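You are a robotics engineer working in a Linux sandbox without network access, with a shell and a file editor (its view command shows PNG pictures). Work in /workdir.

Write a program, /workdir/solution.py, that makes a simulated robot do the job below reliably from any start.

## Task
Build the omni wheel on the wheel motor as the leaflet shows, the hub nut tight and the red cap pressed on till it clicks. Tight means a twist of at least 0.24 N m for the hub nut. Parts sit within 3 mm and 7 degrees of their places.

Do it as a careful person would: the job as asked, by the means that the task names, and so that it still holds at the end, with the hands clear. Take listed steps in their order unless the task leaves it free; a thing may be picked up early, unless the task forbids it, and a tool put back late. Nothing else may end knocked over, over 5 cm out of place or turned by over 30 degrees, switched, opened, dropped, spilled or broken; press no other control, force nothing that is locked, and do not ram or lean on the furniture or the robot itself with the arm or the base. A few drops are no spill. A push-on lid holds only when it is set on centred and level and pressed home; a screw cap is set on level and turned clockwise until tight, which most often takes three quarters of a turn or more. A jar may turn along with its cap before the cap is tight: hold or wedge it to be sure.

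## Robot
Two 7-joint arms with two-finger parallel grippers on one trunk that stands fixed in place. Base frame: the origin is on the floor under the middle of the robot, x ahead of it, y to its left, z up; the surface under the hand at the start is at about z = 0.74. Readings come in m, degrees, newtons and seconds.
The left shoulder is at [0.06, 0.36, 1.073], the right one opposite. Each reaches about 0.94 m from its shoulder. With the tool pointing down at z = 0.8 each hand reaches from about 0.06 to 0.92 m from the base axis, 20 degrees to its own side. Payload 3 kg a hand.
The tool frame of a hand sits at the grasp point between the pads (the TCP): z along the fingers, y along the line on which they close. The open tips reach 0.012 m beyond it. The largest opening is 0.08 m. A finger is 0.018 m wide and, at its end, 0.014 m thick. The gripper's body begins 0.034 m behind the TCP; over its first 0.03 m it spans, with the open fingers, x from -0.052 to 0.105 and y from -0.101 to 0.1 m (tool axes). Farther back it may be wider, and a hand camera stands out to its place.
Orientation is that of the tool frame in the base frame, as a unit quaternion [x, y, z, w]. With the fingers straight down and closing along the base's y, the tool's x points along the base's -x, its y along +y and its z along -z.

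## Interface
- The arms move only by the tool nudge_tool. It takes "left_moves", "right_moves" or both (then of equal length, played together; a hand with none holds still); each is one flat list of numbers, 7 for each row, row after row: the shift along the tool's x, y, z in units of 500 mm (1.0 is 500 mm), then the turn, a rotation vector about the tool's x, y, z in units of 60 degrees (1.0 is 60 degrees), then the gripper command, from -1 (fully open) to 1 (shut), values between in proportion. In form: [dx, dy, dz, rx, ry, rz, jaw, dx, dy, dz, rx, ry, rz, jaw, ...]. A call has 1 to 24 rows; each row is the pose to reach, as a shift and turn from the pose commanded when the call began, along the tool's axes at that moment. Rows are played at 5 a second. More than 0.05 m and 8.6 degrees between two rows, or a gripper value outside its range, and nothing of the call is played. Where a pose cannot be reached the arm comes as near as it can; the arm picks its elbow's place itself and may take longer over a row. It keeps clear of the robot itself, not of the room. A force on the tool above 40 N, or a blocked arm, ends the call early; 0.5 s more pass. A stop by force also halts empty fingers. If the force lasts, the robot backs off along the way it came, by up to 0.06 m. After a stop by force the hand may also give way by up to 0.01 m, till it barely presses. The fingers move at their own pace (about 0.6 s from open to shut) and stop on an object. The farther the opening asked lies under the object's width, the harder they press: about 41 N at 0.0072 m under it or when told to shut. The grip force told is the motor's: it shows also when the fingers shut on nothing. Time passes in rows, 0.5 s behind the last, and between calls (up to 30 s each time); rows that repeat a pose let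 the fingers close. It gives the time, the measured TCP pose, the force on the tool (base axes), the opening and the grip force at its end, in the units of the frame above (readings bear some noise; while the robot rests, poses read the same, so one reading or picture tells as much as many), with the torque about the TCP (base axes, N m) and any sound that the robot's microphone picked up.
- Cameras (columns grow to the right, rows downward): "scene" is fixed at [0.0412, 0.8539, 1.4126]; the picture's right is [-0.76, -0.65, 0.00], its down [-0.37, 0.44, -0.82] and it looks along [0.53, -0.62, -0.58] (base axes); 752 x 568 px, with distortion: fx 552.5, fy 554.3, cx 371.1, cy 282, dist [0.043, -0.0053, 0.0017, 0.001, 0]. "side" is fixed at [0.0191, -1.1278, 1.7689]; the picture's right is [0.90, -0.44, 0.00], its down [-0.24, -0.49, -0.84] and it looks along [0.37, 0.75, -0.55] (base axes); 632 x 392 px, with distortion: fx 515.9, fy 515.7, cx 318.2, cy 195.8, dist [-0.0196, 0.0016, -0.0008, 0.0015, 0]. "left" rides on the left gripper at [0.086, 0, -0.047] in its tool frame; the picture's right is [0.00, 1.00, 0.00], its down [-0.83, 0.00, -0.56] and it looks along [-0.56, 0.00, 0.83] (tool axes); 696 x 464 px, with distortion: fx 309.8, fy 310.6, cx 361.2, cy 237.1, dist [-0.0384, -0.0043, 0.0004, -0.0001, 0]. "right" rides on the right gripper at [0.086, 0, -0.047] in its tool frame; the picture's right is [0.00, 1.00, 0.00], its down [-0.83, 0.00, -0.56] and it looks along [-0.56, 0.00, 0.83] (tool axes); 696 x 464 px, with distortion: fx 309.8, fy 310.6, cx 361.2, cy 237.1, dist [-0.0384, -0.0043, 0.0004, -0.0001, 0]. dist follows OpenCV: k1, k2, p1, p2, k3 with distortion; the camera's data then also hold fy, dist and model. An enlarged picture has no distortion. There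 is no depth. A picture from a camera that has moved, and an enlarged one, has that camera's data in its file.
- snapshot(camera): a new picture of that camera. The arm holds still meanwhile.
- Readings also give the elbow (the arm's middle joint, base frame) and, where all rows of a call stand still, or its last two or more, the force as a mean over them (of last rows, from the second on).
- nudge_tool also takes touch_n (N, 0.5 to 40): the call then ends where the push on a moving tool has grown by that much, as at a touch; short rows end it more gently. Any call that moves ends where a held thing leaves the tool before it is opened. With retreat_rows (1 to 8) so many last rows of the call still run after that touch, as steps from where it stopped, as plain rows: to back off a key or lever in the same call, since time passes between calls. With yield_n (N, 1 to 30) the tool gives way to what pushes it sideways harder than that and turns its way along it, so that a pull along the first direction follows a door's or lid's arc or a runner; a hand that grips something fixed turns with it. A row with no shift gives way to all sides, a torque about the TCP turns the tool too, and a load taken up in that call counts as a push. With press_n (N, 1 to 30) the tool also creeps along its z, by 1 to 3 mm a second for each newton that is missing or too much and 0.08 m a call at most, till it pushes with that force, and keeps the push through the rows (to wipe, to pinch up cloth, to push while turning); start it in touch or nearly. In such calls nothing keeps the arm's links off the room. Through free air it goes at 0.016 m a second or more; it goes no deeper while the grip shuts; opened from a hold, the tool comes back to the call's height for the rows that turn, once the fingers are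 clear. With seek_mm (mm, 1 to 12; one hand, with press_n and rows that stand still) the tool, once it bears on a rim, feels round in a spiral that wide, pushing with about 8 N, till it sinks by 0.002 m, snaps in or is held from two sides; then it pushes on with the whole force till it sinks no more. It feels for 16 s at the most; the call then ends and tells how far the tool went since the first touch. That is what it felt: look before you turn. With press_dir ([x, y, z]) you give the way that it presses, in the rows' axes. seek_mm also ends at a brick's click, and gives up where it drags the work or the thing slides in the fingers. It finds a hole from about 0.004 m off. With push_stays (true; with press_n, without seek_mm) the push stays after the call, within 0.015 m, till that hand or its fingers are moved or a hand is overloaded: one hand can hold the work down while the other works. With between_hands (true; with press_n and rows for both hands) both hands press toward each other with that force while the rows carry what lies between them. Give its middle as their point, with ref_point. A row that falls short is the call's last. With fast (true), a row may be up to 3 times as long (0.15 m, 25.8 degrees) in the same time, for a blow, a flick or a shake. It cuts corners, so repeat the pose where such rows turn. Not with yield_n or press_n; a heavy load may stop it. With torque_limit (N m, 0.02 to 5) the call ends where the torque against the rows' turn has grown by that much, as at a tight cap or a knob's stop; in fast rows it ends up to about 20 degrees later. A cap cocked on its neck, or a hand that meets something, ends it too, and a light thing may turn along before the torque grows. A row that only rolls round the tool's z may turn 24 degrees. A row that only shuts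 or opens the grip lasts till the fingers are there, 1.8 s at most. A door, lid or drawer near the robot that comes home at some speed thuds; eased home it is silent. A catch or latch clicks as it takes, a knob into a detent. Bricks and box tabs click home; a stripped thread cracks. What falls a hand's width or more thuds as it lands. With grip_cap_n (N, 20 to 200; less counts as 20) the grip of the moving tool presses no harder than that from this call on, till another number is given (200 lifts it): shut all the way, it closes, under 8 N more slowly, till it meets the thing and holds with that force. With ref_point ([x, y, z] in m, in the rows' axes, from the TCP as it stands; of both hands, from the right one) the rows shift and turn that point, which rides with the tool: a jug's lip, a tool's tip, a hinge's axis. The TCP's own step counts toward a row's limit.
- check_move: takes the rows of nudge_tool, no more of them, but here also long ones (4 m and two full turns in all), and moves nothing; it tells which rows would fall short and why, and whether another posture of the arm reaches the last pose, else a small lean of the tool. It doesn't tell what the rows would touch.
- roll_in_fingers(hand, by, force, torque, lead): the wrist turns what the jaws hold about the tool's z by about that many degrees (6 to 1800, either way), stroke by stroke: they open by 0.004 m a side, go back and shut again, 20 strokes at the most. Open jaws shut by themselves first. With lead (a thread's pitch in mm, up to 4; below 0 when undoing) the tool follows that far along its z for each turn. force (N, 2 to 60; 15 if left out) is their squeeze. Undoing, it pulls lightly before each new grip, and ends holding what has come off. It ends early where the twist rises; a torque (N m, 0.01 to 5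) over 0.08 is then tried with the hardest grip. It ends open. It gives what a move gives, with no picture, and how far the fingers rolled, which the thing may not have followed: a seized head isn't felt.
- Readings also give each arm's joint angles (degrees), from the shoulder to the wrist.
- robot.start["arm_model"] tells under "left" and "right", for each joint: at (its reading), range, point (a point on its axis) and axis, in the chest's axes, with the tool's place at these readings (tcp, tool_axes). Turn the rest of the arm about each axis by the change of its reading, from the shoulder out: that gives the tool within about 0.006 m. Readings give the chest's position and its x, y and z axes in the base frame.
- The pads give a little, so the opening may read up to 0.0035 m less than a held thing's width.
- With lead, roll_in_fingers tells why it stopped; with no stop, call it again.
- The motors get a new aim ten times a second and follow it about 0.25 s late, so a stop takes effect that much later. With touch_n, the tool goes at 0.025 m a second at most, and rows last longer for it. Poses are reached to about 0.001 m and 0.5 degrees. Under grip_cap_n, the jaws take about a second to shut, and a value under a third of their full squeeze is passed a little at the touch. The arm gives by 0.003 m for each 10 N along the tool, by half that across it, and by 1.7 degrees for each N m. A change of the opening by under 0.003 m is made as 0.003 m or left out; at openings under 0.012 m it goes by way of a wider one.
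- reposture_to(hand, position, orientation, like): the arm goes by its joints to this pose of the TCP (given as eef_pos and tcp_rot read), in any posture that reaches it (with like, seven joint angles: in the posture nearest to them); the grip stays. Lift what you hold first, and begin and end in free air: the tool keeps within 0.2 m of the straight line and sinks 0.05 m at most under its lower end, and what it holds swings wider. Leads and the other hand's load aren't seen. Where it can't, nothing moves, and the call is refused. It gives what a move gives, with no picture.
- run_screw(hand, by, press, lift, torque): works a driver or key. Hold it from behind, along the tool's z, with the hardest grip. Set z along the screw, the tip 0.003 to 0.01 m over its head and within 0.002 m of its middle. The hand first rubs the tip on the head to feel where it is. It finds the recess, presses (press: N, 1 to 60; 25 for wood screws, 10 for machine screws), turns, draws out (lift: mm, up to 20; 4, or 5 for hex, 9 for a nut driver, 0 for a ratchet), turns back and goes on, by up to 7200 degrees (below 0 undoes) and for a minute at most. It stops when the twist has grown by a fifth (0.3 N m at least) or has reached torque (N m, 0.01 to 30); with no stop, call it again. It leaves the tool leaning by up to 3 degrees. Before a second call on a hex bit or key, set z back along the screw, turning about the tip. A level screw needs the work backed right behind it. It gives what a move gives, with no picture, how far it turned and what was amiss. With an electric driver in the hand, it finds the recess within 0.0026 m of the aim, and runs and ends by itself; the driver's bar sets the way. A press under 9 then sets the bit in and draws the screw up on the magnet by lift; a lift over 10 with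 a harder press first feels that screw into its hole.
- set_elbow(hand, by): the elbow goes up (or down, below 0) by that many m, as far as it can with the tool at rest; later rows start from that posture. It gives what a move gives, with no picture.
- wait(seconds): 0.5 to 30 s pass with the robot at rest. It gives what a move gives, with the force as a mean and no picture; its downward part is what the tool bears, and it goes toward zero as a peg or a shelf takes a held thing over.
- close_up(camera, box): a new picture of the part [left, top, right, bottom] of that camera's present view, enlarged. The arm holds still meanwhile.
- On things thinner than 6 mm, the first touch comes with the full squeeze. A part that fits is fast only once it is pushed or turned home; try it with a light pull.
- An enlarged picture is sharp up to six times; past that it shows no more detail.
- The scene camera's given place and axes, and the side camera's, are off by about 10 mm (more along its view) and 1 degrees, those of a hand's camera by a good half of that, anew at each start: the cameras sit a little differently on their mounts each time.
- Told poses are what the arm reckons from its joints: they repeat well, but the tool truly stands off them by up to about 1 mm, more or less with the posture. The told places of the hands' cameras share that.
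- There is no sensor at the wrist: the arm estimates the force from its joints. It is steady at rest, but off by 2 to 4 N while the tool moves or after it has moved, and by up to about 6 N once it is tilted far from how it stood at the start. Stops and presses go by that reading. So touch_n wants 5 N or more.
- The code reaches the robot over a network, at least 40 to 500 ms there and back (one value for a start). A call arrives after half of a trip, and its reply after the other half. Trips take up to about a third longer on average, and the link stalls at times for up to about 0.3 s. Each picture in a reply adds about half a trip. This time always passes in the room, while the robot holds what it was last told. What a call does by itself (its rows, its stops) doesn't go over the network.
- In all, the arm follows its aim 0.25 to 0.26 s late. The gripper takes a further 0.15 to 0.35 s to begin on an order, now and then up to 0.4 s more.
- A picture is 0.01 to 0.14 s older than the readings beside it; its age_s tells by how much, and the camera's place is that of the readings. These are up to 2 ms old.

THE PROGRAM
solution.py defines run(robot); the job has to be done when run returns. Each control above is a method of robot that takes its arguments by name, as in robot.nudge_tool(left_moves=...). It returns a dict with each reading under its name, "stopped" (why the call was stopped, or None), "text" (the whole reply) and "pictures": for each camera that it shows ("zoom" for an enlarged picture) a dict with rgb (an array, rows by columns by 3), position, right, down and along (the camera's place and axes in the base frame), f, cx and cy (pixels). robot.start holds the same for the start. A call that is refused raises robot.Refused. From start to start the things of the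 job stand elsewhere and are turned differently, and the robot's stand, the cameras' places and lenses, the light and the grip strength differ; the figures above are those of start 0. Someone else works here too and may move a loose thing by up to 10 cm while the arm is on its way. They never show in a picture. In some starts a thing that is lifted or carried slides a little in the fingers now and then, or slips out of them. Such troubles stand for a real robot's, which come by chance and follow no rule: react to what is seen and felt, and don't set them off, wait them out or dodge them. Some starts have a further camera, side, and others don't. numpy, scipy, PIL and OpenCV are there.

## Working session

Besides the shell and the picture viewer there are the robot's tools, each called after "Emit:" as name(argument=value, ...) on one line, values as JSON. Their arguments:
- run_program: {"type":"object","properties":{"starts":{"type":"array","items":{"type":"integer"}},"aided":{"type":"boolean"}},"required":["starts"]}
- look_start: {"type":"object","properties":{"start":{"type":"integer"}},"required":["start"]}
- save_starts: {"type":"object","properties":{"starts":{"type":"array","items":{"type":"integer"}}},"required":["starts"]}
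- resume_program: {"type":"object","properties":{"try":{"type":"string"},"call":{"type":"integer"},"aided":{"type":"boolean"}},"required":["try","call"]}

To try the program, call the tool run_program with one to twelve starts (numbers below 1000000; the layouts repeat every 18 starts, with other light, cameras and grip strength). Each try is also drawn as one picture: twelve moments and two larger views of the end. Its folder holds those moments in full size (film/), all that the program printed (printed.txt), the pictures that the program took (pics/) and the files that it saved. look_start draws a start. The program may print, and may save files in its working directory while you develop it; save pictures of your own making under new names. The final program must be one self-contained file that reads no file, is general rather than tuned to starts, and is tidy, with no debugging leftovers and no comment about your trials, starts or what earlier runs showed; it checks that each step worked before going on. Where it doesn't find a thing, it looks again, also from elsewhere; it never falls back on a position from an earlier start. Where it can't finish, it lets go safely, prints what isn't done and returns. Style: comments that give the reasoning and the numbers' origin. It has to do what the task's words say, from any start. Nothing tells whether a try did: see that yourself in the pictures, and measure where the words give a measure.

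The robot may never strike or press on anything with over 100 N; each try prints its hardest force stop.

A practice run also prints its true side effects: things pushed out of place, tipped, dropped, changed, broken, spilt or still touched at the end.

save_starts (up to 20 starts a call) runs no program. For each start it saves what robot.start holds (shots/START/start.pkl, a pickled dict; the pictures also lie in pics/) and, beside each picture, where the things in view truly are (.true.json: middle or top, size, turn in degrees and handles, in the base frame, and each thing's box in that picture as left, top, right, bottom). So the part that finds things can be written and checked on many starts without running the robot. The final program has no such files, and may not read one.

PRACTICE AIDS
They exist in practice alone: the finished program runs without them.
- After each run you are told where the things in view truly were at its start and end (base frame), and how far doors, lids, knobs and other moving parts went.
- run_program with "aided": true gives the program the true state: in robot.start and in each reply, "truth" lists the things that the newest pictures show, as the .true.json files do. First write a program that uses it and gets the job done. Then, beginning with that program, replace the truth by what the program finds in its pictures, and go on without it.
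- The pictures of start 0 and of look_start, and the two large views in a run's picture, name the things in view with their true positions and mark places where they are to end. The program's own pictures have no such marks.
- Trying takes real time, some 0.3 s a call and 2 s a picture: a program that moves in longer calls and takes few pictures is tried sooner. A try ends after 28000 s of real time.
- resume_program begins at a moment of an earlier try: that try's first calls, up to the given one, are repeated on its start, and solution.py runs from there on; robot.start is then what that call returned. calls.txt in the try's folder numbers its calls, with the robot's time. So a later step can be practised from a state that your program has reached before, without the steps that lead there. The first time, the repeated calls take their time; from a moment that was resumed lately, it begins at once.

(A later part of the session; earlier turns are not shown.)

```bash
cd /workdir && ls && wc -l src/*.py && cat dev/mk.sh && cat dev/drop.py && cat dev/rec.py && cat dev/mkres.py && cat dev/tr.sh && cat dev/stat.py
```

```text
dev
pics
runs
shots
solution.py
src
start0
    85 src/a_base.py
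   132 src/b_shape.py
   172 src/c_parts.py
   225 src/d_fit.py
   151 src/e_find.py
   262 src/f_arm.py
   496 src/g_bench.py
   161 src/h_plan.py
   458 src/i_build.py
  2142 total
cd /workdir && cat src/*.py $@ dev/rec.py > solution.py && python3 -c "exec(open('solution.py').read())" && wc -l solution.py

# ---- practice only: let parts fall on purpose, to try the recovery
import random as _rnd
DROP_P={'roller':.22,'dowel':.35,'blue plate':.3,'white plate':.3,'orange plate':.3,'spacer':.4,'nut':.4,'cap':.4}
_set_in=Builder.set_in; _play=Arm.play; _R=_rnd.Random(); _ARMED=[False]
def set_in(self):
    if not hasattr(self,'seeded'): self.seeded=True; _R.seed(float(self.bench.motor.at.sum()))
    _ARMED[0]=_R.random()<DROP_P[self.plan.part.kind]
    return _set_in(self)
def play(self,poses,jaws=None,**o):
    if _ARMED[0] and self.load and not o and len(poses)>4:
        _ARMED[0]=False; k=_R.randrange(len(poses)); rows=(poses+poses[-1:]*3)[:k+3]; j=[self.jaw]*k+[self.opening+0.01]*3
        cut=max(len(rows)-20,0)
        if cut: _play(self,rows[:cut],j[:cut])
        _play(self,rows[cut:],j[cut:]); note('DROP',self.load.kind,k,len(poses),rows[k]@self.hold)
        _play(self,[self.aim]*2,[0,0])
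        return 'the held thing left the tool'
    return _play(self,poses,jaws,**o)
Builder.set_in=set_in; Arm.play=play

# ---- practice recorder (not part of the final program)
import pickle as _pk, time as _tm, traceback as _tb, io as _io
class _Rec:
    def __init__(s, robot):
        s._r=robot; s.start=robot.start; s.Refused=robot.Refused; s.log=[('start',{},s._strip(robot.start))]; s.n=0; s.real={}; s.clock=0
    def _strip(s,r):
        r=dict(r); r['pictures']={c:{k:v for k,v in p.items() if k!='rgb'} for c,p in r['pictures'].items()}; return r
    def __getattr__(s,name):
        f=getattr(s._r,name)
        def call(**kw):
            s.n+=1; t=_tm.time()
            try: r=f(**kw)
            except s.Refused as e:
                s.log.append((name,kw,str(e))); note('REFUSED',name,str(e)); raise
            a=s.real.setdefault(name,[0,0]); a[0]+=1; a[1]=round(a[1]+_tm.time()-t,1); s.clock=r.get('clock',s.clock)
            extra=[l for l in r['text'].split('\n') if not l.startswith(('left_','right_','left joints allow','right joints allow','chest','clock'))]
            if extra and name not in ('snapshot','close_up','check_move'): note('   TEXT',' | '.join(extra).replace("the force on the tool changed by as much as was asked; the commanded pose now lies on the row's line, as far along as the tool got",'touch')[:400])
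            s.log.append((name,kw,s._strip(r))); return r
        return call
_NOTES=[]; _SEEN=[]; _CP=[]
def note(*a,see=None):
    def f(x):
        if isinstance(x,np.ndarray) and x.shape==(4,4): return '%s y%.1f t%.1f'%(np.round(x[:3,3]*1e3,1),heading(x[:3,0]),angle_between(x[:3,2],UP))
        return str(x)
    np.set_printoptions(suppress=True,linewidth=170)
    line='%d %.0fs '%(REC.n,REC.clock)+' '.join(map(f,a)); _NOTES.append(line)
    if globals().get('ECHO'): print(line)
    if see:
        view,items=see; im=np.ascontiguousarray((255*(view.rgb/255.)**0.7).astype(np.uint8))
        for k,(sh,T) in enumerate(items):
            for p in visible_edges(sh,T,view)[1]: cv2.circle(im,tuple(np.rint(p*16).astype(int).tolist()),14,((0,255,0),(255,255,0),(0,255,255))[k%3],-1,cv2.LINE_AA,4)
        cv2.putText(im,line[:70],(3,16),0,.55,(255,255,0),1,cv2.LINE_AA)
        _SEEN.append((REC.n,line,cv2.imencode('.jpg',im[...,::-1],[1,85])[1].tobytes()))
class _P(_pk.Pickler):
    def persistent_id(s,o):
        if o is REC: return 'robot'
        if isinstance(o,type) and globals().get(o.__name__) is o: return o.__name__
class _U(_pk.Unpickler):
    def persistent_load(s,k): return REC if k=='robot' else globals()[k]
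def checkpoint(b):
    f=_io.BytesIO(); _P(f).dump(b); _CP.append((REC.n,f.getvalue())); note('=== checkpoint')
_run=run
def run(robot):
    global REC
    REC=_Rec(robot); t=_tm.time(); c=_tm.process_time()
    try: _run(REC)
    except Exception: note('CRASH',_tb.format_exc()[-900:]); print(_tb.format_exc()[-110:])
    finally:
        note('real %.0f cpu %.0f'%(_tm.time()-t,_tm.process_time()-c),REC.real)
        _pk.dump(REC.log,open('log.pkl','wb')); _pk.dump(_SEEN,open('seen.pkl','wb')); _pk.dump(_CP,open('cp.pkl','wb')); open('notes.txt','w').write('\n'.join(_NOTES)+'\n')
# mkres.py RUN CALL [main file] : build a solution.py that goes on from a checkpoint
import sys,pickle,base64,zlib,os,re
k,b=[c for c in pickle.load(open('/workdir/runs/%s/cp.pkl'%sys.argv[1],'rb')) if c[0]<=int(sys.argv[2])][-1]
L=[l for l in open('/workdir/runs/%s/notes.txt'%sys.argv[1]) if l[0].isdigit() and int(l.split()[0])<=k]
step=[l for l in L if ' STEP ' in l][-1].split(' STEP ')[1].strip(); stock=any('TROUBLE' in l and int(l.split()[0])==k for l in L)
body=open(sys.argv[3]).read() if len(sys.argv)>3 else '''
def go_on(builder):
    steps=steps_of(builder)
    if %r: builder.take_stock()
    for name,*step in steps[[s[0] for s in steps].index(%r):]:
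        note("STEP",name); builder.persist(*step)
    builder.stand_clear(); note("DONE")
'''%(stock,step)
open('/workdir/dev/_res.py','w').write(body+'''
def run(robot):
    import base64,zlib
    go_on(_U(_io.BytesIO(zlib.decompress(base64.b64decode(%r)))).load())
'''%base64.b64encode(zlib.compress(b)))
os.system('sh /workdir/dev/mk.sh dev/_res.py'); print('resume at call',k,step,stock)
cd /workdir; for d in runs/$1; do echo "== $d"; grep -E "${2:-TROUBLE|FOUND|NOPLAN|RETRY|set down|straighten|real|DONE|Error|GiveUp:|DROP}" $d/notes.txt | grep -v "its way: the held thing left" | sed 's/the commanded pose is now the measured one//; s/arm stopped on its way: stopped//; s/  */ /g; s/\(set down [a-z ]*\)\[[^]]*\]/\1/' | sed 's/{.*//' | awk '{k=$0; sub(/^[0-9]+ [0-9]+s/,"",k); if (k!=a && k!=b) {$2=""; print}; b=a; a=k}' | cut -c1-${3:-110}; done
import sys,glob,re,numpy as np,collections
np.set_printoptions(suppress=True,linewidth=200,precision=2)
D=collections.defaultdict(list)
def vec(s): return [float(x) for x in s.split()]
for pat in sys.argv[1:]:
  for d in sorted(glob.glob('/workdir/runs/'+pat)):
    kind='?'
    for l in open(d+'/notes.txt'):
        w=d.split('/')[-1].replace('_start','/')+':'+l.split(' ')[0]
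        if m:=re.search(r' plan (.*) (left|right) ',l): kind=m[1]
        elif m:=re.search(r' (hold) ([\d.]+) \[(.*?)\]',l): D[m[1],kind].append((w,[float(m[2])]+vec(m[3])))
        elif m:=re.search(r' (seated) \D*([\d.]+) \[(.*?)\]',l): D[m[1],kind].append((w,[float(m[2])]+vec(m[3])))
        elif m:=re.search(r'  (in) \D*?\[(.*?)\]',l): D[m[1],kind].append((w,vec(m[2])))
        elif m:=re.search(r'  (grip) ([\d.]+) ([\d.]+) ',l): D[m[1],kind].append((w,[float(m[2]),float(m[3])]))
        elif m:=re.search(r'  (confirm) ([\d.]+) .*moved \[(.*?)\]',l): D[m[1],kind].append((w,[float(m[2])]+vec(m[3])))
        elif m:=re.search(r'  (holder) ([\d.]+) ',l): D[m[1],kind].append((w,[float(m[2])]))
        elif m:=re.search(r'  (wheel) (\D*) ([\d.]+) ',l): D[m[1],m[2]].append((w,[float(m[3])]))
for k in sorted(D):
    a=np.array([v for _,v in D[k]]); print('%-8s%-13s%3d'%(*k,len(a)),'min',a.min(0),'max',a.max(0),D[k][a[:,0].argmin()][0])
```

```bash
cd /workdir && cat src/i_build.py
```

```text
# --------------------------------------------------------------------------
# Building the wheel
# --------------------------------------------------------------------------

DOWEL_DEPTH = 10.0  # in the motor's flange
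NOTCH_DEPTH = 3.0   # from a plate's top down to a seated roller's axis
CAP_DEPTH = 10.0    # of the shaft's tip in the cap
NUT_RUN = 10.0      # the nut slides down to this far above its seat; the rest is thread
# A part has gone in if the hand stops less than this (mm) above its aim. Each lies between what the
# hand springs back after a touch and the height of the lowest ledge that the part could catch on.
GONE_IN = {"dowel": 4.5, "roller": 3.5, "spacer": 5, "nut": 5, "cap": 7,
           "blue plate": 5, "white plate": 2.5, "orange plate": 2.5}
SQUEEZE = 40        # N
NUT_TWIST = 0.3     # N m: a quarter over the 0.24 asked, and still within a weak grip's hold
TRIES = 6           # for each step
# The leaflet's order: each kind of part, and how many of it the wheel then has.
LEAFLET = (("dowel", 2), ("blue plate", 1), ("roller", 6), ("white plate", 1), ("roller", 12),
           ("orange plate", 1), ("spacer", 1), ("nut", 1), ("cap", 1))


class Builder:
    def __init__(self, robot):
        self.robot = robot
        self.bench = Bench(robot)
        self.plan = None     # the one that is being carried out
        self.astray = None   # the kind of a part that has fallen and isn't found yet
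        self.last_seen = {}  # where to look first for each kind
        self.tight = False   # the nut

    def get_ready(self):
        self.bench.get_bearings()
        self.bench.survey(KIT)

    # ---- where things go

    def built(self, kind):
        return [thing for thing in self.bench.on(self.bench.motor) if thing.kind == kind]

    def top_plate(self):
        return next((thing for kind in reversed(PLATE_HEIGHT) for thing in self.built(kind)), None)

    def stacked(self, kind):
        """The pose of a plate, the spacer or the nut in the finished wheel."""
        heights = {**PLATE_HEIGHT, **RING_HEIGHT}
        below = sum(list(heights.values())[:list(heights).index(kind)])
        return raised(self.bench.motor.pose, (FLANGE_TOP + below) * MM)

    def seats(self, kind):
        """The free places for the next part of this kind."""
        motor, plate = self.bench.motor.pose, self.top_plate()
        if kind == "dowel":
            seats = [motor @ shift(side * DOWEL_RADIUS_ON_HUB * MM, 0, (FLANGE_TOP - DOWEL_DEPTH + DOWEL_HALF) * MM)
                     for side in (-1, 1)]
        elif kind == "roller":
            seats = [plate.pose @ turn("z", FIRST_SPOKE[plate.kind] + 30 + gap)
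                     @ shift(ROLLER_CIRCLE * MM, 0, (PLATE_HEIGHT[plate.kind] - NOTCH_DEPTH) * MM)
                     @ turn("z", 90) @ LYING for gap in range(0, 360, 60)]
        elif kind in PLATE_HEIGHT and plate:
            seats = [raised(plate.pose, PLATE_HEIGHT[plate.kind] * MM)]
        elif kind == "cap":
            seats = [raised(motor, (SHAFT_TOP - CAP_DEPTH) * MM)]
        else:
            seats = [raised(self.stacked(kind), NUT_RUN * MM * (kind == "nut"))]
        return vacant(seats, self.built(kind))

    # ---- finding parts again

    def lose(self, thing, near):
        self.bench.forget(thing)
        self.last_seen[thing.kind] = near

    def look_for(self, kind):
        """Find a part that isn't where it was. It may also have dropped into a seat, or back into its holder."""
        bench = self.bench
        places = [(T, bench.motor) for T in self.seats(kind)]
        for holder in bench.loose(HOLDERS.get(kind)):
            places += [(T, holder) for T in vacant([holder.pose @ T for T in CONTENTS[holder.kind][1]], bench.on(holder))]
        near = self.last_seen.get(kind, places[-1][1].at)
        T = bench.locate(kind, near, [T for T, _ in places])
        if T is not None:
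            bench.things.append(Thing(kind, *next((place for place in places if alike(kind, T, place[0])), (T, None))))
        elif kind not in FOOTPRINTS or bench.survey([kind], near):
            raise GiveUp(f"a {kind} is nowhere to be seen")
        note("FOUND", kind, bench.things[-1].pose, bench.things[-1].holder and bench.things[-1].holder.kind)
        self.astray = None

    def parts_for(self, kind):
        """The parts to choose from. One that lies astray goes first, as it may be in the others' way."""
        bench, holder = self.bench, HOLDERS.get(kind)
        if holder and not bench.loose(holder):
            bench.survey([holder], self.last_seen.get(holder))
        if not bench.loose(kind):
            self.look_for(kind)
        return [part for part in bench.loose(kind) if not part.holder] or bench.loose(kind)

    # ---- picking up

    def confirm(self, arm, part):
        """Measure the part from just above it. False if it isn't there any more."""
        bench, holder = self.bench, part.holder
        arm.rest()
        view = arm.picture(span(part.shape, part.pose, 0.035 if holder else 0.012))
        if holder:  # it has more edges than the part, and tells better where that is
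            T, support = bench.refit(holder, view)
            note("  holder", f"{support:.2f}", T, see=(view, [(holder.shape, T)]))
            if support < FOUND:
                return False
            bench.move(holder, T)
            play = leeway([0.2, 0.2, 1] if part.kind == "roller" else [0.3, 0.3, 0.1], [0.5] * 3, part.pose)
            T, support = fit(part.shape, part.pose, [view], play, bench.blinds(part), MM)
        else:
            T, support = search(part.shape, [part.pose], disc_of_shifts(8 * MM, MM), MM, [view],
                                leeway([3, 3, 2], [0.1, 0.1, 3]), bench.blinds(part), keep=2)
        note("  confirm", f"{support:.2f}", T, "moved", (step_between(part.pose, T)[:3] / MM).round(1),
             see=(view, [(part.shape, T)]))
        if support > 0.36:  # black rollers in a row hide much of each other's outline
            part.pose = T
        return support > 0.36

    def pick_up(self, plan):
        bench, arm, part, grip = self.bench, plan.arm, plan.part, plan.grip
        self.plan = plan
        bench.travel(arm, backed_off(part.pose @ plan.pick, 0.04), grip.opening)
        try:
            if not self.confirm(arm, part):
                raise Trouble(f"the {part.kind} isn't where it was")
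            target = part.pose @ plan.pick
            for gap in (0.025, 0.012, 0):
                touched = arm.home_in(backed_off(target, gap), touch_n=7)
                if touched and apart(arm.tool, target)[0] > 4 * MM:
                    raise Trouble(f"the fingers met something on their way down to the {part.kind}")
            arm.set_jaw(0, grip_cap_n=SQUEEZE)
            note("  grip", f"{arm.opening / MM:.1f} {arm.squeeze}", (step_between(target, arm.tool)[:3] / MM).round(1), arm.force)
            self.check_grip()
        except Trouble:
            self.lose(part.holder or part, part.at)
            raise
        hold = inv(arm.tool) @ part.pose @ plan.pick @ inv(grip.tool)
        # The fingers centre and square the part; only the shifts along the pads and the pitch stay.
        arm.load, arm.hold = part, nudged(inv(grip.tool), step_between(inv(grip.tool), hold) * [1, 0, 1, 0, 1, 0])
        bench.things.remove(part)
        bench.enlarged.clear()
        arm.go(raised(arm.aim, 0.03), step=0.01)

    def check_grip(self):
        """The pads give, so the opening reads up to 3.5 mm under the part's width."""
        plan = self.plan
        if not -4.5 * MM < plan.arm.opening - plan.grip.width < 2 * MM:
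            raise Trouble(f"the fingers are {plan.arm.opening / MM:.0f} mm apart, which doesn't fit the {plan.part.kind}")

    # ---- setting down

    def measure_hold(self, arm):
        """See how the part sits in the fingers; it may have slid or tipped on the way."""
        part, expected, blinds = arm.load, arm.tool @ arm.hold, self.bench.blinds()
        view = arm.picture(span(part.shape, expected, 0.01))
        spread = leeway([1, 0.2, 1], [0.5, 2, 0.5], arm.tool)
        T, support = fit(part.shape, expected, [view], spread, blinds)
        pads = arm.tool @ shift(z=6 * MM)
        tipped = [pads @ turn("y", pitch) @ inv(pads) @ expected for pitch in ([0] if part.kind == "roller" else range(-15, 16, 3))]
        slid, better = search(part.shape, tipped, disc_of_shifts(8 * MM, MM, arm.tool[:3, [0, 2]].T), MM, [view], spread, blinds)
        if better > support + 0.08:
            note("  SLID", f"{support:.2f}")
            T, support = slid, better
        note("  hold", f"{support:.2f}", (step_between(arm.hold, inv(arm.tool) @ T) * [1e3, 1e3, 1e3, 57, 57, 57]).round(1),
             see=(view, [(part.shape, T)]))
        if support < FOUND:
            raise Trouble(f"the {part.kind} doesn't sit in the fingers as it should")
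        arm.hold = inv(arm.tool) @ T

    def measure_wheel(self, arm):
        """Fit the top plate, or the motor, in a new picture. Gives the change of its pose.

        The held part is measured by the same camera from the same place, so the camera's errors cancel."""
        bench = self.bench
        base = self.top_plate() or bench.motor
        view = arm.picture(span(base.shape, base.pose, 0.003))
        if arm.load:
            view.blinds.append((arm.load.shape, arm.tool @ arm.hold))
        T, support = search(base.shape, [levelled(base.pose) @ turn("z", yaw) for yaw in (-2, 0, 2)],
                            disc_of_shifts(4.5 * MM, 1.5 * MM), 2 * MM, [view], leeway([2, 2, 1.5], [0.1, 0.1, 1.5]),
                            bench.blinds(base), keep=2)
        note("  wheel", base.kind, f"{support:.2f}", T, see=(view, [(base.shape, T)]))
        if support < FOUND:
            raise Trouble(f"the {base.kind} doesn't look as it should")
        change = T @ inv(base.pose)
        bench.move(bench.motor, shift(*(T[:3, 3] - base.at)) @ bench.motor.pose)
        base.pose = T
        return change

    def lower_in(self, target, entry):
        """Come down to the target, feeling round where the part catches. Gives the height that is left."""
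        arm, kind = self.plan.arm, self.plan.part.kind
        for gap in (0.011, 0.003):
            arm.home_in(raised(target, entry + gap))
        height = arm.feel_down(target)
        note("  in", self.plan.part.kind, (step_between(target, arm.tool)[:3] / MM).round(1), arm.force)
        caught = np.inf
        while GONE_IN[kind] * MM < height < caught - 2 * MM:
            caught = height
            arm.aim = arm.tool
            if kind in PLATE_HEIGHT and height < 9 * MM:
                # The star's heads have caught on the rollers' ends, where they have only a degree of play.
                hub = shift(*self.bench.motor.at)
                rocking = 2 * np.sin(np.linspace(0, 4 * np.pi, ROWS_A_CALL))
                arm.press_down(5, [hub @ turn("z", angle) @ inv(hub) @ arm.aim for angle in rocking])
            else:
                arm.press_down(8, [arm.aim] * 2, seek_mm=3)
            height = arm.feel_down(target)
            note("  in2", (step_between(target, arm.tool)[:3] / MM).round(1), arm.force)
        self.check_grip()
        return height

    def set_in(self):
        bench, arm, part, goal = self.bench, self.plan.arm, self.plan.part, self.plan.goal
        # How far above its seat the part first has to fit: over the shaft's tip, a hole's or a notch's mouth.
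        entry = {"dowel": DOWEL_DEPTH * MM, "roller": (NOTCH_DEPTH + 2) * MM}.get(
            part.kind, bench.motor.at[2] + SHAFT_TOP * MM - goal[2, 3])
        bench.travel(arm, raised(goal @ inv(arm.hold), entry + 0.022))
        for _ in range(3):
            arm.rest()
            self.check_grip()
            self.measure_hold(arm)
            goal = self.measure_wheel(arm) @ goal
            target = goal @ inv(arm.hold)
            if bench.clearance(HAND_BODY, target, bench.cloud()) < MM:
                raise Trouble(f"the {part.kind} has slid too far in the fingers")
            arm.heard = ""
            height = self.lower_in(target, entry)
            if height < GONE_IN[part.kind] * MM:
                break
            note("RETRY", part.kind)
            arm.go(raised(arm.aim, max(entry - height, 0) + 0.022), step=0.01)
        else:
            raise Trouble(f"the {part.kind} stops {height / MM:.0f} mm above its seat")
        if part.kind == "cap":
            self.click_cap(arm)
        self.let_go(goal, bench.motor)
        self.check_seated(arm, part)

    def click_cap(self, arm):
        if "snap" not in arm.heard:
            arm.press_down(27, [arm.aim] * 10)  # push fits want up to 24 N
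        note("  cap heard", arm.heard)
        if "snap" not in arm.heard:
            raise Trouble("the cap didn't click")

    def check_seated(self, arm, part):
        arm.rest()
        view = arm.picture(span(part.shape, part.pose, 0.012))
        T, support = fit(part.shape, part.pose, [view], leeway([1, 1, 1.5], [2, 2, 2]), self.bench.blinds(part))
        note("  seated", part.kind, f"{support:.2f}", (step_between(part.pose, T) * [1e3, 1e3, 1e3, 57, 57, 57]).round(1),
             see=(view, [(part.shape, T)]))
        if support < FOUND:
            self.lose(part, part.at)
            self.astray = part.kind
            raise Trouble(f"the {part.kind} isn't seen in its seat")
        if not alike(part.kind, T, part.pose):
            part.pose, part.holder = T, None
            raise Trouble(f"the {part.kind} hasn't gone home")

    def set_down(self, goal, holder=None):
        arm = self.plan.arm
        self.bench.travel(arm, raised(goal @ inv(arm.hold), 0.03))
        arm.feel_down(goal @ inv(arm.hold))
        note("  set down", self.plan.part.kind, (step_between(goal @ inv(arm.hold), arm.tool)[:3] / MM).round(1), goal)
        self.let_go(goal, holder)

    def let_go(self, T, holder):
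        arm, part = self.plan.arm, self.plan.part
        arm.set_jaw(max(self.plan.grip.width, arm.opening) + 5 * MM)
        arm.load, part.pose, part.holder = None, T, holder
        self.bench.things.append(part)
        arm.go(backed_off(arm.aim, 0.04), step=0.015)

    # ---- the steps

    def shift_aside(self, part):
        """Put the part on a free spot from where a hand can bring it to its seat."""
        bench, kind = self.bench, part.kind
        there = [Thing(kind, shift(*spot) @ turn("z", yaw) @ rest) for spot in bench.free_spots(part)
                 for rest, period in rests(kind)[:1 if kind == "dowel" else None] for yaw in range(0, max(period, 1), 45)]
        onward = {plan.part: None for plan in options(bench, there, self.seats(kind))} if there else {}
        plan = first_in_reach(bench, options(bench, [part], [thing.pose for thing in onward], building=False))
        if not plan:
            if not part.holder:  # it may have been seen wrongly
                self.lose(part, self.last_seen.get(kind, part.at))
            raise Trouble(f"no hand can get at the {kind}")
        self.pick_up(plan)
        self.set_down(plan.goal)

    def clear_round_motor(self):
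        """Small parts that the finished wheel would shut in have to go aside while there is room."""
        bench = self.bench
        for kind in RING_HEIGHT:
            part = self.parts_for(kind)[0]
            if np.linalg.norm(part.at - bench.motor.at) < 0.2:
                bench.things.append(Thing("wheel", bench.motor.pose))
                later = options(bench, [part], self.seats(kind))
                bench.things.pop()
                note("later", kind, [round(plan.cost, 2) for plan in later[:1]])
                if not later or later[0].cost > 3:
                    self.shift_aside(part)

    def put_on(self, kind):
        for _ in range(3):
            parts = self.parts_for(kind)
            if not parts:  # it was found in its seat
                return
            plan = first_in_reach(self.bench, options(self.bench, parts, self.seats(kind)))
            if plan:
                self.pick_up(plan)
                self.set_in()
                return
            note("NOPLAN", kind)
            self.shift_aside(parts[0])
        raise Trouble(f"no hand can bring the {kind} to its seat")

    def nut_height(self, arm, nut):
        """How far the nut is above the spacer."""
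        seat = self.stacked("nut")
        view = arm.picture(ball(seat[:3, 3] + 0.012 * UP, 0.03))
        T, support = search(nut.shape, [raised(seat, z * MM) for z in range(-2, 20)], disc_of_shifts(MM, MM), MM, [view],
                            leeway([0.3, 0.3, 2], [1, 1, 0.1]), self.bench.blinds(nut))
        note("  nut at", round((T[2, 3] - seat[2, 3]) / MM, 1), f"{support:.2f}", T, see=(view, [(nut.shape, T)]))
        if support < FOUND:
            raise Trouble("the nut isn't seen on the shaft")
        nut.pose = raised(seat, T[2, 3] - seat[2, 3])
        return T[2, 3] - seat[2, 3]

    def tighten(self):
        bench, nut = self.bench, self.built("nut")[0]
        plan = first_in_reach(bench, [plan for plan in options(bench, [nut], [nut.pose]) if plan.grip.cost == 0])
        if not plan:
            raise Trouble("no hand can get over the nut")
        arm, upright = plan.arm, inv(self.stacked("nut")[:3, :3]) @ nut.pose[:3, :3]
        pick = pose(upright) @ plan.pick
        bench.travel(arm, raised(nut.pose @ plan.pick, 0.03), plan.grip.opening)
        arm.rest()
        self.measure_wheel(arm)
        self.nut_height(arm, nut)
        for _ in range(5):
            arm.home_in(raised(nut.pose @ pick, 4 * MM))
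            arm.home_in(nut.pose @ pick)
            stopped = arm.roll(by=1080, force=25, torque=NUT_TWIST, lead=1.5)
            note("  roll", stopped, arm.force, arm.moment, arm.opening)
            if self.nut_height(arm, nut) < 2.5 * MM and "twist" in (stopped or ""):
                arm.roll(by=60, force=25, torque=NUT_TWIST)  # once more, in case a jolt ended it
                note("  again", arm.heard)
                self.tight = True
                arm.go(raised(arm.aim, 0.04), step=0.015)
                return
        raise Trouble("the nut doesn't come tight")

    def lacking(self):
        """The kinds of part that the wheel still lacks, in the leaflet's order."""
        return [kind for kind, count in LEAFLET if len(self.built(kind)) < count]

    def next_step(self):
        for kind in self.lacking()[:1]:
            note("STEP", kind, len(self.built(kind)) + 1)
            if kind == "cap" and not self.tight:
                self.tighten()
            else:
                self.put_on(kind)

    # ---- mishaps

    def free_hands(self):
        """Put a held part back where it came from, and draw the fingers out of whatever they are in."""
        bench, plan = self.bench, self.plan
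        for arm in bench.arms:
            arm.rest()
            arm.aim = arm.tool
            if arm.load and arm.opening > 3 * MM:
                arm.go(raised(arm.aim, 0.03), step=0.01)
                self.set_down(plan.part.pose @ plan.pick @ inv(plan.grip.tool), plan.part.holder)
            elif arm.load:
                self.lose(arm.load, (arm.tool @ arm.hold)[:3, 3])
                self.astray, arm.load = arm.load.kind, None
            elif arm in bench.unparked:
                arm.set_jaw(min(arm.opening + 6 * MM * (arm.jaw == 0), WIDE_OPEN))
                arm.go(backed_off(arm.aim, 0.04), step=0.015)

    def check_open_rollers(self):
        """Till the next plate shuts them in, a falling part can knock rollers out of their notches."""
        plate = self.top_plate()
        rollers = [roller for roller in self.built("roller") if roller.at[2] > plate.at[2]]
        arm = self.bench.look_at(plate.at, 0.26) if rollers else None
        if arm:
            arm.rest()
            self.measure_wheel(arm)
            for roller in rollers:
                self.check_seated(arm, roller)

    def take_stock(self):
        self.free_hands()
        if self.astray:
            fell_at = self.last_seen[self.astray]
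            self.look_for(self.astray)
            if np.linalg.norm((fell_at - self.bench.motor.at)[:2]) < ROUND_WHEEL:
                self.check_open_rollers()

    def persist(self, step):
        for attempt in range(TRIES):
            try:
                checkpoint(self)
                if attempt:
                    self.take_stock()
                return step()
            except (Trouble, self.robot.Refused) as trouble:
                note("TROUBLE", trouble)
                reason = trouble
        raise GiveUp(reason)

    def build(self):
        self.persist(self.get_ready)
        self.persist(self.clear_round_motor)
        for _ in range(40):  # twenty parts and the nut's tightening, and about as many to do over
            if self.lacking():
                self.persist(self.next_step)

    def stand_clear(self):
        """A part that can't go back to its place is lowered where it is till it touches, and left there."""
        bench = self.bench
        if self.lacking():
            with suppress(Trouble, self.robot.Refused):
                self.free_hands()
        for arm in bench.unparked * 2:
            with suppress(Trouble, self.robot.Refused):
                if arm.load:
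                    arm.feel_down(raised(arm.aim, bench.z - arm.aim[2, 3]))
                    self.let_go(arm.tool @ arm.hold, None)
                if arm in bench.unparked:
                    bench.park(arm)

    def undone(self):
        counts = dict(LEAFLET)
        return ([f"{counts[kind] - len(self.built(kind))} x {kind} not fitted" for kind in counts if kind in self.lacking()]
                + ["the nut is not tight"] * (not self.tight))


def run(robot):
    builder = Builder(robot)
    try:
        builder.build()
    except GiveUp as reason:
        note("GiveUp:", reason)
        print(f"Giving up: {reason}.")
    finally:
        builder.stand_clear()
    if builder.undone():
        print("Not done:", "; ".join(builder.undone()))
    else:
        note("DONE")
        print("The wheel is built, the nut is tight and the cap has clicked.")
```

```bash
cd /workdir && cat src/f_arm.py
```

```text
# --------------------------------------------------------------------------
# The arms
# --------------------------------------------------------------------------

FINGERS_DOWN = turn("y", 180)  # the camera is then on the robot's side
WIDE_OPEN = 0.08
ROW_SHIFT, ROW_TURN = 0.04, 8.0  # a little under the 0.05 m and 8.6 degrees that a row may have
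ROWS_A_CALL = 24
GIVE = 0.5 * MM  # how far the told pose runs ahead of a pressing hand, for each newton


class Trouble(Exception):
    """A step did not go as planned; the text says what was seen or felt."""


class GiveUp(Exception):
    """Trying again won't help."""


def hand_pose(at, yaw=0.0, pitch=0.0, roll=0.0):
    """Fingers down and turned by yaw. A pitch over 0 leans the wrist away from the camera's side."""
    return shift(*at) @ turn("z", yaw) @ turn("x", roll) @ turn("y", pitch) @ FINGERS_DOWN


def lean_and_yaw(T):
    """A tool pose as a lean (rotation vector) of a hand that points down with some yaw."""
    axis = np.cross(-UP, T[:3, 2])
    lean = unit(axis) * np.arctan2(np.linalg.norm(axis), -T[2, 2])
    return lean, heading(-Rotation.from_rotvec(-lean).apply(T[:3, 0].copy()))


class Joints:
    """An arm's kinematics, for many postures at once."""

    def __init__(self, model, chest):
        self.rest = np.radians(model["at"])
        self.low, self.high = np.radians(model["range"]).T
        self.points = carry(chest, model["point"])
        self.axes = unit(np.array(model["axis"]) @ chest[:3, :3].T)
        axes = Rotation.from_matrix(np.array(model["tool_axes"]).T).as_matrix()
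        self.tool = chest @ pose(axes, model["tcp"])

    def forward(self, q):
        """Tool poses and Jacobians."""
        T = np.tile(np.eye(4), (len(q), 1, 1))
        points, axes = [], []
        for point, axis, angle in zip(self.points, self.axes, (q - self.rest).T):
            points.append(T[:, :3, :3] @ point + T[:, :3, 3])
            axes.append(T[:, :3, :3] @ axis)
            hinge = np.tile(np.eye(4), (len(q), 1, 1))
            hinge[:, :3, :3] = Rotation.from_rotvec(angle[:, None] * axis).as_matrix()
            hinge[:, :3, 3] = point - hinge[:, :3, :3] @ point
            T = T @ hinge
        T, points, axes = T @ self.tool, np.stack(points, 1), np.stack(axes, 1)
        jacobian = np.concatenate([np.cross(axes, T[:, None, :3, 3] - points), axes], 2)
        return T, jacobian.transpose(0, 2, 1)

    def solve(self, goals, q):
        """Postures for the tool poses, by least joint motion from q, and their strain.

        A strain of 0 is easy. It grows near a joint's end, near a stretched or
        lined-up posture, and steeply where the pose is missed."""
        weights = np.array([1, 1, 1, 0.3, 0.3, 0.3])  # a radian counts like 0.3 m
        for _ in range(25):
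            q = np.clip(q, self.low, self.high)
            T, jacobian = self.forward(q)
            twist = Rotation.from_matrix(goals[:, :3, :3] @ T[:, :3, :3].transpose(0, 2, 1)).as_rotvec()
            miss = np.c_[goals[:, :3, 3] - T[:, :3, 3], twist] * weights
            room = np.degrees(np.minimum(q - self.low, self.high - q))
            jacobian = jacobian * weights[:, None]
            eased = jacobian.transpose(0, 2, 1) * np.clip(room / 40, 0.1, 1)[:, :, None] ** 2
            q = q + (eased @ np.linalg.solve(jacobian @ eased + 1e-4 * np.eye(6), miss[:, :, None]))[:, :, 0].clip(-0.2, 0.2)
        agility = np.linalg.svd(jacobian, compute_uv=False)[:, -1]
        return q, ((np.clip(1 - room / 20, 0, 1) ** 2).sum(1) + np.clip(1 - agility / 0.09, 0, 1) ** 2
                   + np.linalg.norm(miss, axis=1) / 0.004)


class Arm:
    """One arm: its last readings, and the pose it was told, from which a call's rows count."""

    def __init__(self, robot, side):
        self.robot, self.side = robot, side
        self.outward = 1 if side == "left" else -1
        chest = pose(np.array(robot.start["chest axes"]).T, robot.start["chest position"])
        self.joints = Joints(robot.start["arm_model"][side], chest)
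        self.shoulder = self.joints.points[0]
        self.heard = ""
        self.read(robot.start)
        self.aim, self.jaw = self.tool, self.opening
        self.lens = dict(robot.start["pictures"][side])
        self.picture_size = np.array(self.lens.pop("rgb").shape[1::-1])
        self.mount = CAMERA_MOUNT  # the camera's pose in the tool frame, till it is measured
        self.load, self.hold = None, None  # the part in the fingers, and its pose in the tool frame

    def read(self, reply):
        def value(name):
            return np.array(reply[f"{self.side}_{name}"], float)

        self.tool = pose(Rotation.from_quat(value("tcp_rot")).as_matrix(), value("eef_pos"))
        self.force, self.moment = value("contact_force"), value("moment")
        self.opening, self.squeeze = float(value("opening")), float(value("gripper_force"))
        self.angles = np.radians(value("joint angles"))
        self.heard += str(reply.get("heard", ""))

    def bearing(self, point):
        return heading(np.asarray(point) - self.shoulder)

    def wound_yaw(self, T):
        """Lean and yaw, the yaw within the one turn that the wrist's last joint covers."""
        lean, yaw = lean_and_yaw(T)
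        middle = self.bearing(T[:3, 3] - 0.2 * T[:3, 2]) - 45 * self.outward
        return lean, middle + wrapped(yaw - middle)

    def between(self, A, B, fractions):
        """Poses on the straight way from A to B, turning the way round that the wrist allows."""
        (lean_a, yaw_a), (lean_b, yaw_b) = self.wound_yaw(A), self.wound_yaw(B)
        t = np.asarray(fractions)[:, None]
        poses = np.tile(np.eye(4), (len(t), 1, 1))
        yaws = Rotation.from_rotvec(np.radians(yaw_a + t * (yaw_b - yaw_a)) * UP)
        poses[:, :3, :3] = (Rotation.from_rotvec(lean_a + t * (lean_b - lean_a)) * yaws).as_matrix()
        poses = poses @ FINGERS_DOWN
        poses[:, :3, 3] = A[:3, 3] + t * (B[:3, 3] - A[:3, 3])
        return poses

    def rows_between(self, A, B, step=ROW_SHIFT):
        (lean_a, yaw_a), (lean_b, yaw_b) = self.wound_yaw(A), self.wound_yaw(B)
        tip, spin = np.degrees(np.linalg.norm(lean_b - lean_a)), abs(yaw_b - yaw_a)
        count = int(max(apart(A, B)[0] / step, np.hypot(tip, spin + 0.4 * tip) / ROW_TURN)) + 1
        return list(self.between(A, B, np.arange(1, count + 1) / count))

    def postures(self, poses):
        """Joint angles and strain for each pose, sought from the plain posture with the elbow up."""
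        plain = [[-self.outward * self.bearing(T[:3, 3]), 30, 0, 100, 0, 50,
                  self.outward * (self.wound_yaw(T)[1] - self.bearing(T[:3, 3]))] for T in poses]
        return self.joints.solve(np.array(poses), np.radians(plain))

    def moves(self, poses, jaws):
        rows, spin = [], np.zeros(3)
        for T, jaw in zip(poses, jaws):
            step = step_between(np.eye(4), inv(self.aim) @ T)
            # Past half a turn, the rotation vector has to grow on and not jump to the other side.
            spin = min(step[3:], step[3:] - 2 * np.pi * unit(step[3:]), key=lambda v: np.linalg.norm(v - spin))
            rows += [*(step[:3] / 0.5), *(np.degrees(spin) / 60), np.clip(1 - 2 * jaw / WIDE_OPEN, -1, 1)]
        return {f"{self.side}_moves": [float(number) for number in rows]}

    def out_of_reach(self, route):
        """The robot's own verdict: the first pose of the route that it can't get to, or None."""
        each = ROWS_A_CALL // len(route)
        poses = [T for A, B in zip([self.aim, *route], route)
                 for T in self.between(A, B, np.arange(1, each + 1) / each)]
        try:
            verdict = self.robot.check_move(**self.moves(poses, [self.jaw] * len(poses)))["text"]
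        except self.robot.Refused:
            return route[-1]
        short = re.search(r"fall short: row (\d+)", verdict)
        if short:
            note("  short", verdict[:5], verdict[verdict.find("("):][:150])
        return route[(int(short[1]) - 1) // each] if short else None

    def play(self, poses, jaws=None, **options):
        """Play rows, in as many calls as it takes. Gives why the robot stopped, or None."""
        jaws = [self.jaw] * len(poses) if jaws is None else jaws
        for first in range(0, len(poses), ROWS_A_CALL):
            rows = slice(first, first + ROWS_A_CALL)
            reply = self.robot.nudge_tool(**self.moves(poses[rows], jaws[rows]), **options)
            self.read(reply)
            self.aim, self.jaw = poses[rows][-1], jaws[rows][-1]
            distance, angle = apart(self.aim, self.tool)
            if reply["stopped"] or "press_n" in options or distance > 0.01 or angle > 3:
                self.aim = self.tool
                return reply["stopped"] or (None if "press_n" in options else "the arm fell short")
            if np.linalg.norm(self.force) < 6:  # in free air the readings correct the reckoned aim
                self.aim = nudged(self.aim, (0.3 if distance < 1.5 * MM else 1) * step_between(self.aim, self.tool))
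        return None

    def go(self, *route, jaw=None, step=ROW_SHIFT):
        """Through free air, from pose to pose."""
        self.jaw = self.jaw if jaw is None else jaw
        rows = []
        for A, B in zip([self.aim, *route], route):
            rows += rows[-1:] + self.rows_between(A, B, step)  # a corner's row comes twice, or it is cut
        stopped = self.play(rows)
        if stopped:
            raise Trouble(f"the {self.side} arm stopped on its way: {stopped}")

    def home_in(self, T, **options):
        """A short move that counts from where the hand is, so it makes up for the arm's lag."""
        self.aim = self.tool
        return self.play(self.rows_between(self.aim, T, 0.006), **options)

    def feel_down(self, T, touch=8):
        """Down to T and up to 4 mm past it, slowly at the end, till it touches. Gives the height over T."""
        self.aim, near = self.tool, raised(T, min(4 * MM, self.tool[2, 3] - T[2, 3]))
        rows = self.rows_between(self.aim, near, 5 * MM) + self.rows_between(near, raised(T, -4 * MM), 1.4 * MM)
        self.play(rows, touch_n=touch)
        return self.tool[2, 3] - T[2, 3]

    def press_down(self, force, rows, **options):
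        """Press while the rows play, then take the load off again."""
        down = [float(number) for number in self.aim[:3, :3].T @ -UP]
        self.play(rows, press_n=force, press_dir=down, **options)
        note("  pressed", (step_between(rows[-1], self.tool)[:3] / MM).round(1), self.force)
        self.play([raised(self.aim, GIVE * max(self.force[2], 0))])
        self.aim = self.tool

    def roll(self, **options):
        """Turn what is between the fingers, stroke by stroke. Gives why the robot stopped, or None."""
        reply = self.robot.roll_in_fingers(hand=self.side, **options)
        self.read(reply)
        self.aim, self.jaw = self.tool, self.opening
        return reply["stopped"]

    def straighten(self):
        """Go back to the plain posture where the elbow has wandered round. Wants much free air."""
        plain = self.postures([self.aim])[0][0]
        if np.degrees(np.abs(self.angles - plain)).max() > 70:
            note("straighten", self.side, np.degrees(self.angles).round())
            with suppress(self.robot.Refused):
                self.read(self.robot.reposture_to(
                    hand=self.side, position=self.aim[:3, 3].tolist(), like=np.degrees(plain).tolist(),
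                    orientation=Rotation.from_matrix(self.aim[:3, :3]).as_quat().tolist()))
                self.aim = self.tool
            note("  now", np.degrees(self.angles).round())

    def set_jaw(self, opening, **options):
        self.play([self.aim] * 2, [opening] * 2, **options)

    def rest(self, seconds=0.5):
        self.read(self.robot.wait(seconds=seconds))

    def looking_at(self, point, distance, yaw, pitch=0.0, roll=0.0):
        """The tool pose that has the point in the middle of the picture."""
        T = hand_pose((0, 0, 0), yaw, pitch, roll)
        return shift(*(point - carry(T @ self.mount, [0, 0, distance]))) @ T

    def picture(self, points=None):
        """A picture from this hand: the whole view, or the part round the points, enlarged."""
        if points is None:
            picture = self.robot.snapshot(camera=self.side)["pictures"][self.side]
        else:
            lens, size = self.lens, self.picture_size
            local = carry(inv(self.tool @ self.mount), points)
            flat = (local[:, :2] / local[:, 2:].clip(0.01)).clip(-1.5, 1.5)
            flat *= 1 + lens["dist"][0] * (flat ** 2).sum(1, keepdims=True)
            pixels = (flat * lens["f"] + [lens["cx"], lens["cy"]]).clip(0, size)
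            half = size * np.clip((np.ptp(pixels, axis=0) / size).max(), 1 / 6, 0.98) / 2  # sharp up to six times
            middle = ((pixels.min(0) + pixels.max(0)) / 2).clip(half, size - half)
            box = [int(edge) for edge in (*(middle - half), *(middle + half))]
            picture = self.robot.close_up(camera=self.side, box=box)["pictures"]["zoom"]
        view = View(picture)
        # The picture tells the hand's axes with one more digit than the readings do.
        self.tool = pose((view.camera @ inv(CAMERA_MOUNT))[:3, :3], self.tool[:3, 3])
        view.camera = self.tool @ self.mount
        view.blinds = [(finger_solids(self.opening), self.tool)]
        return view


def ball(centre, radius):
    """A few points that span a ball, to say what a picture should show."""
    return np.asarray(centre) + radius * np.r_[np.eye(3), -np.eye(3)]
```

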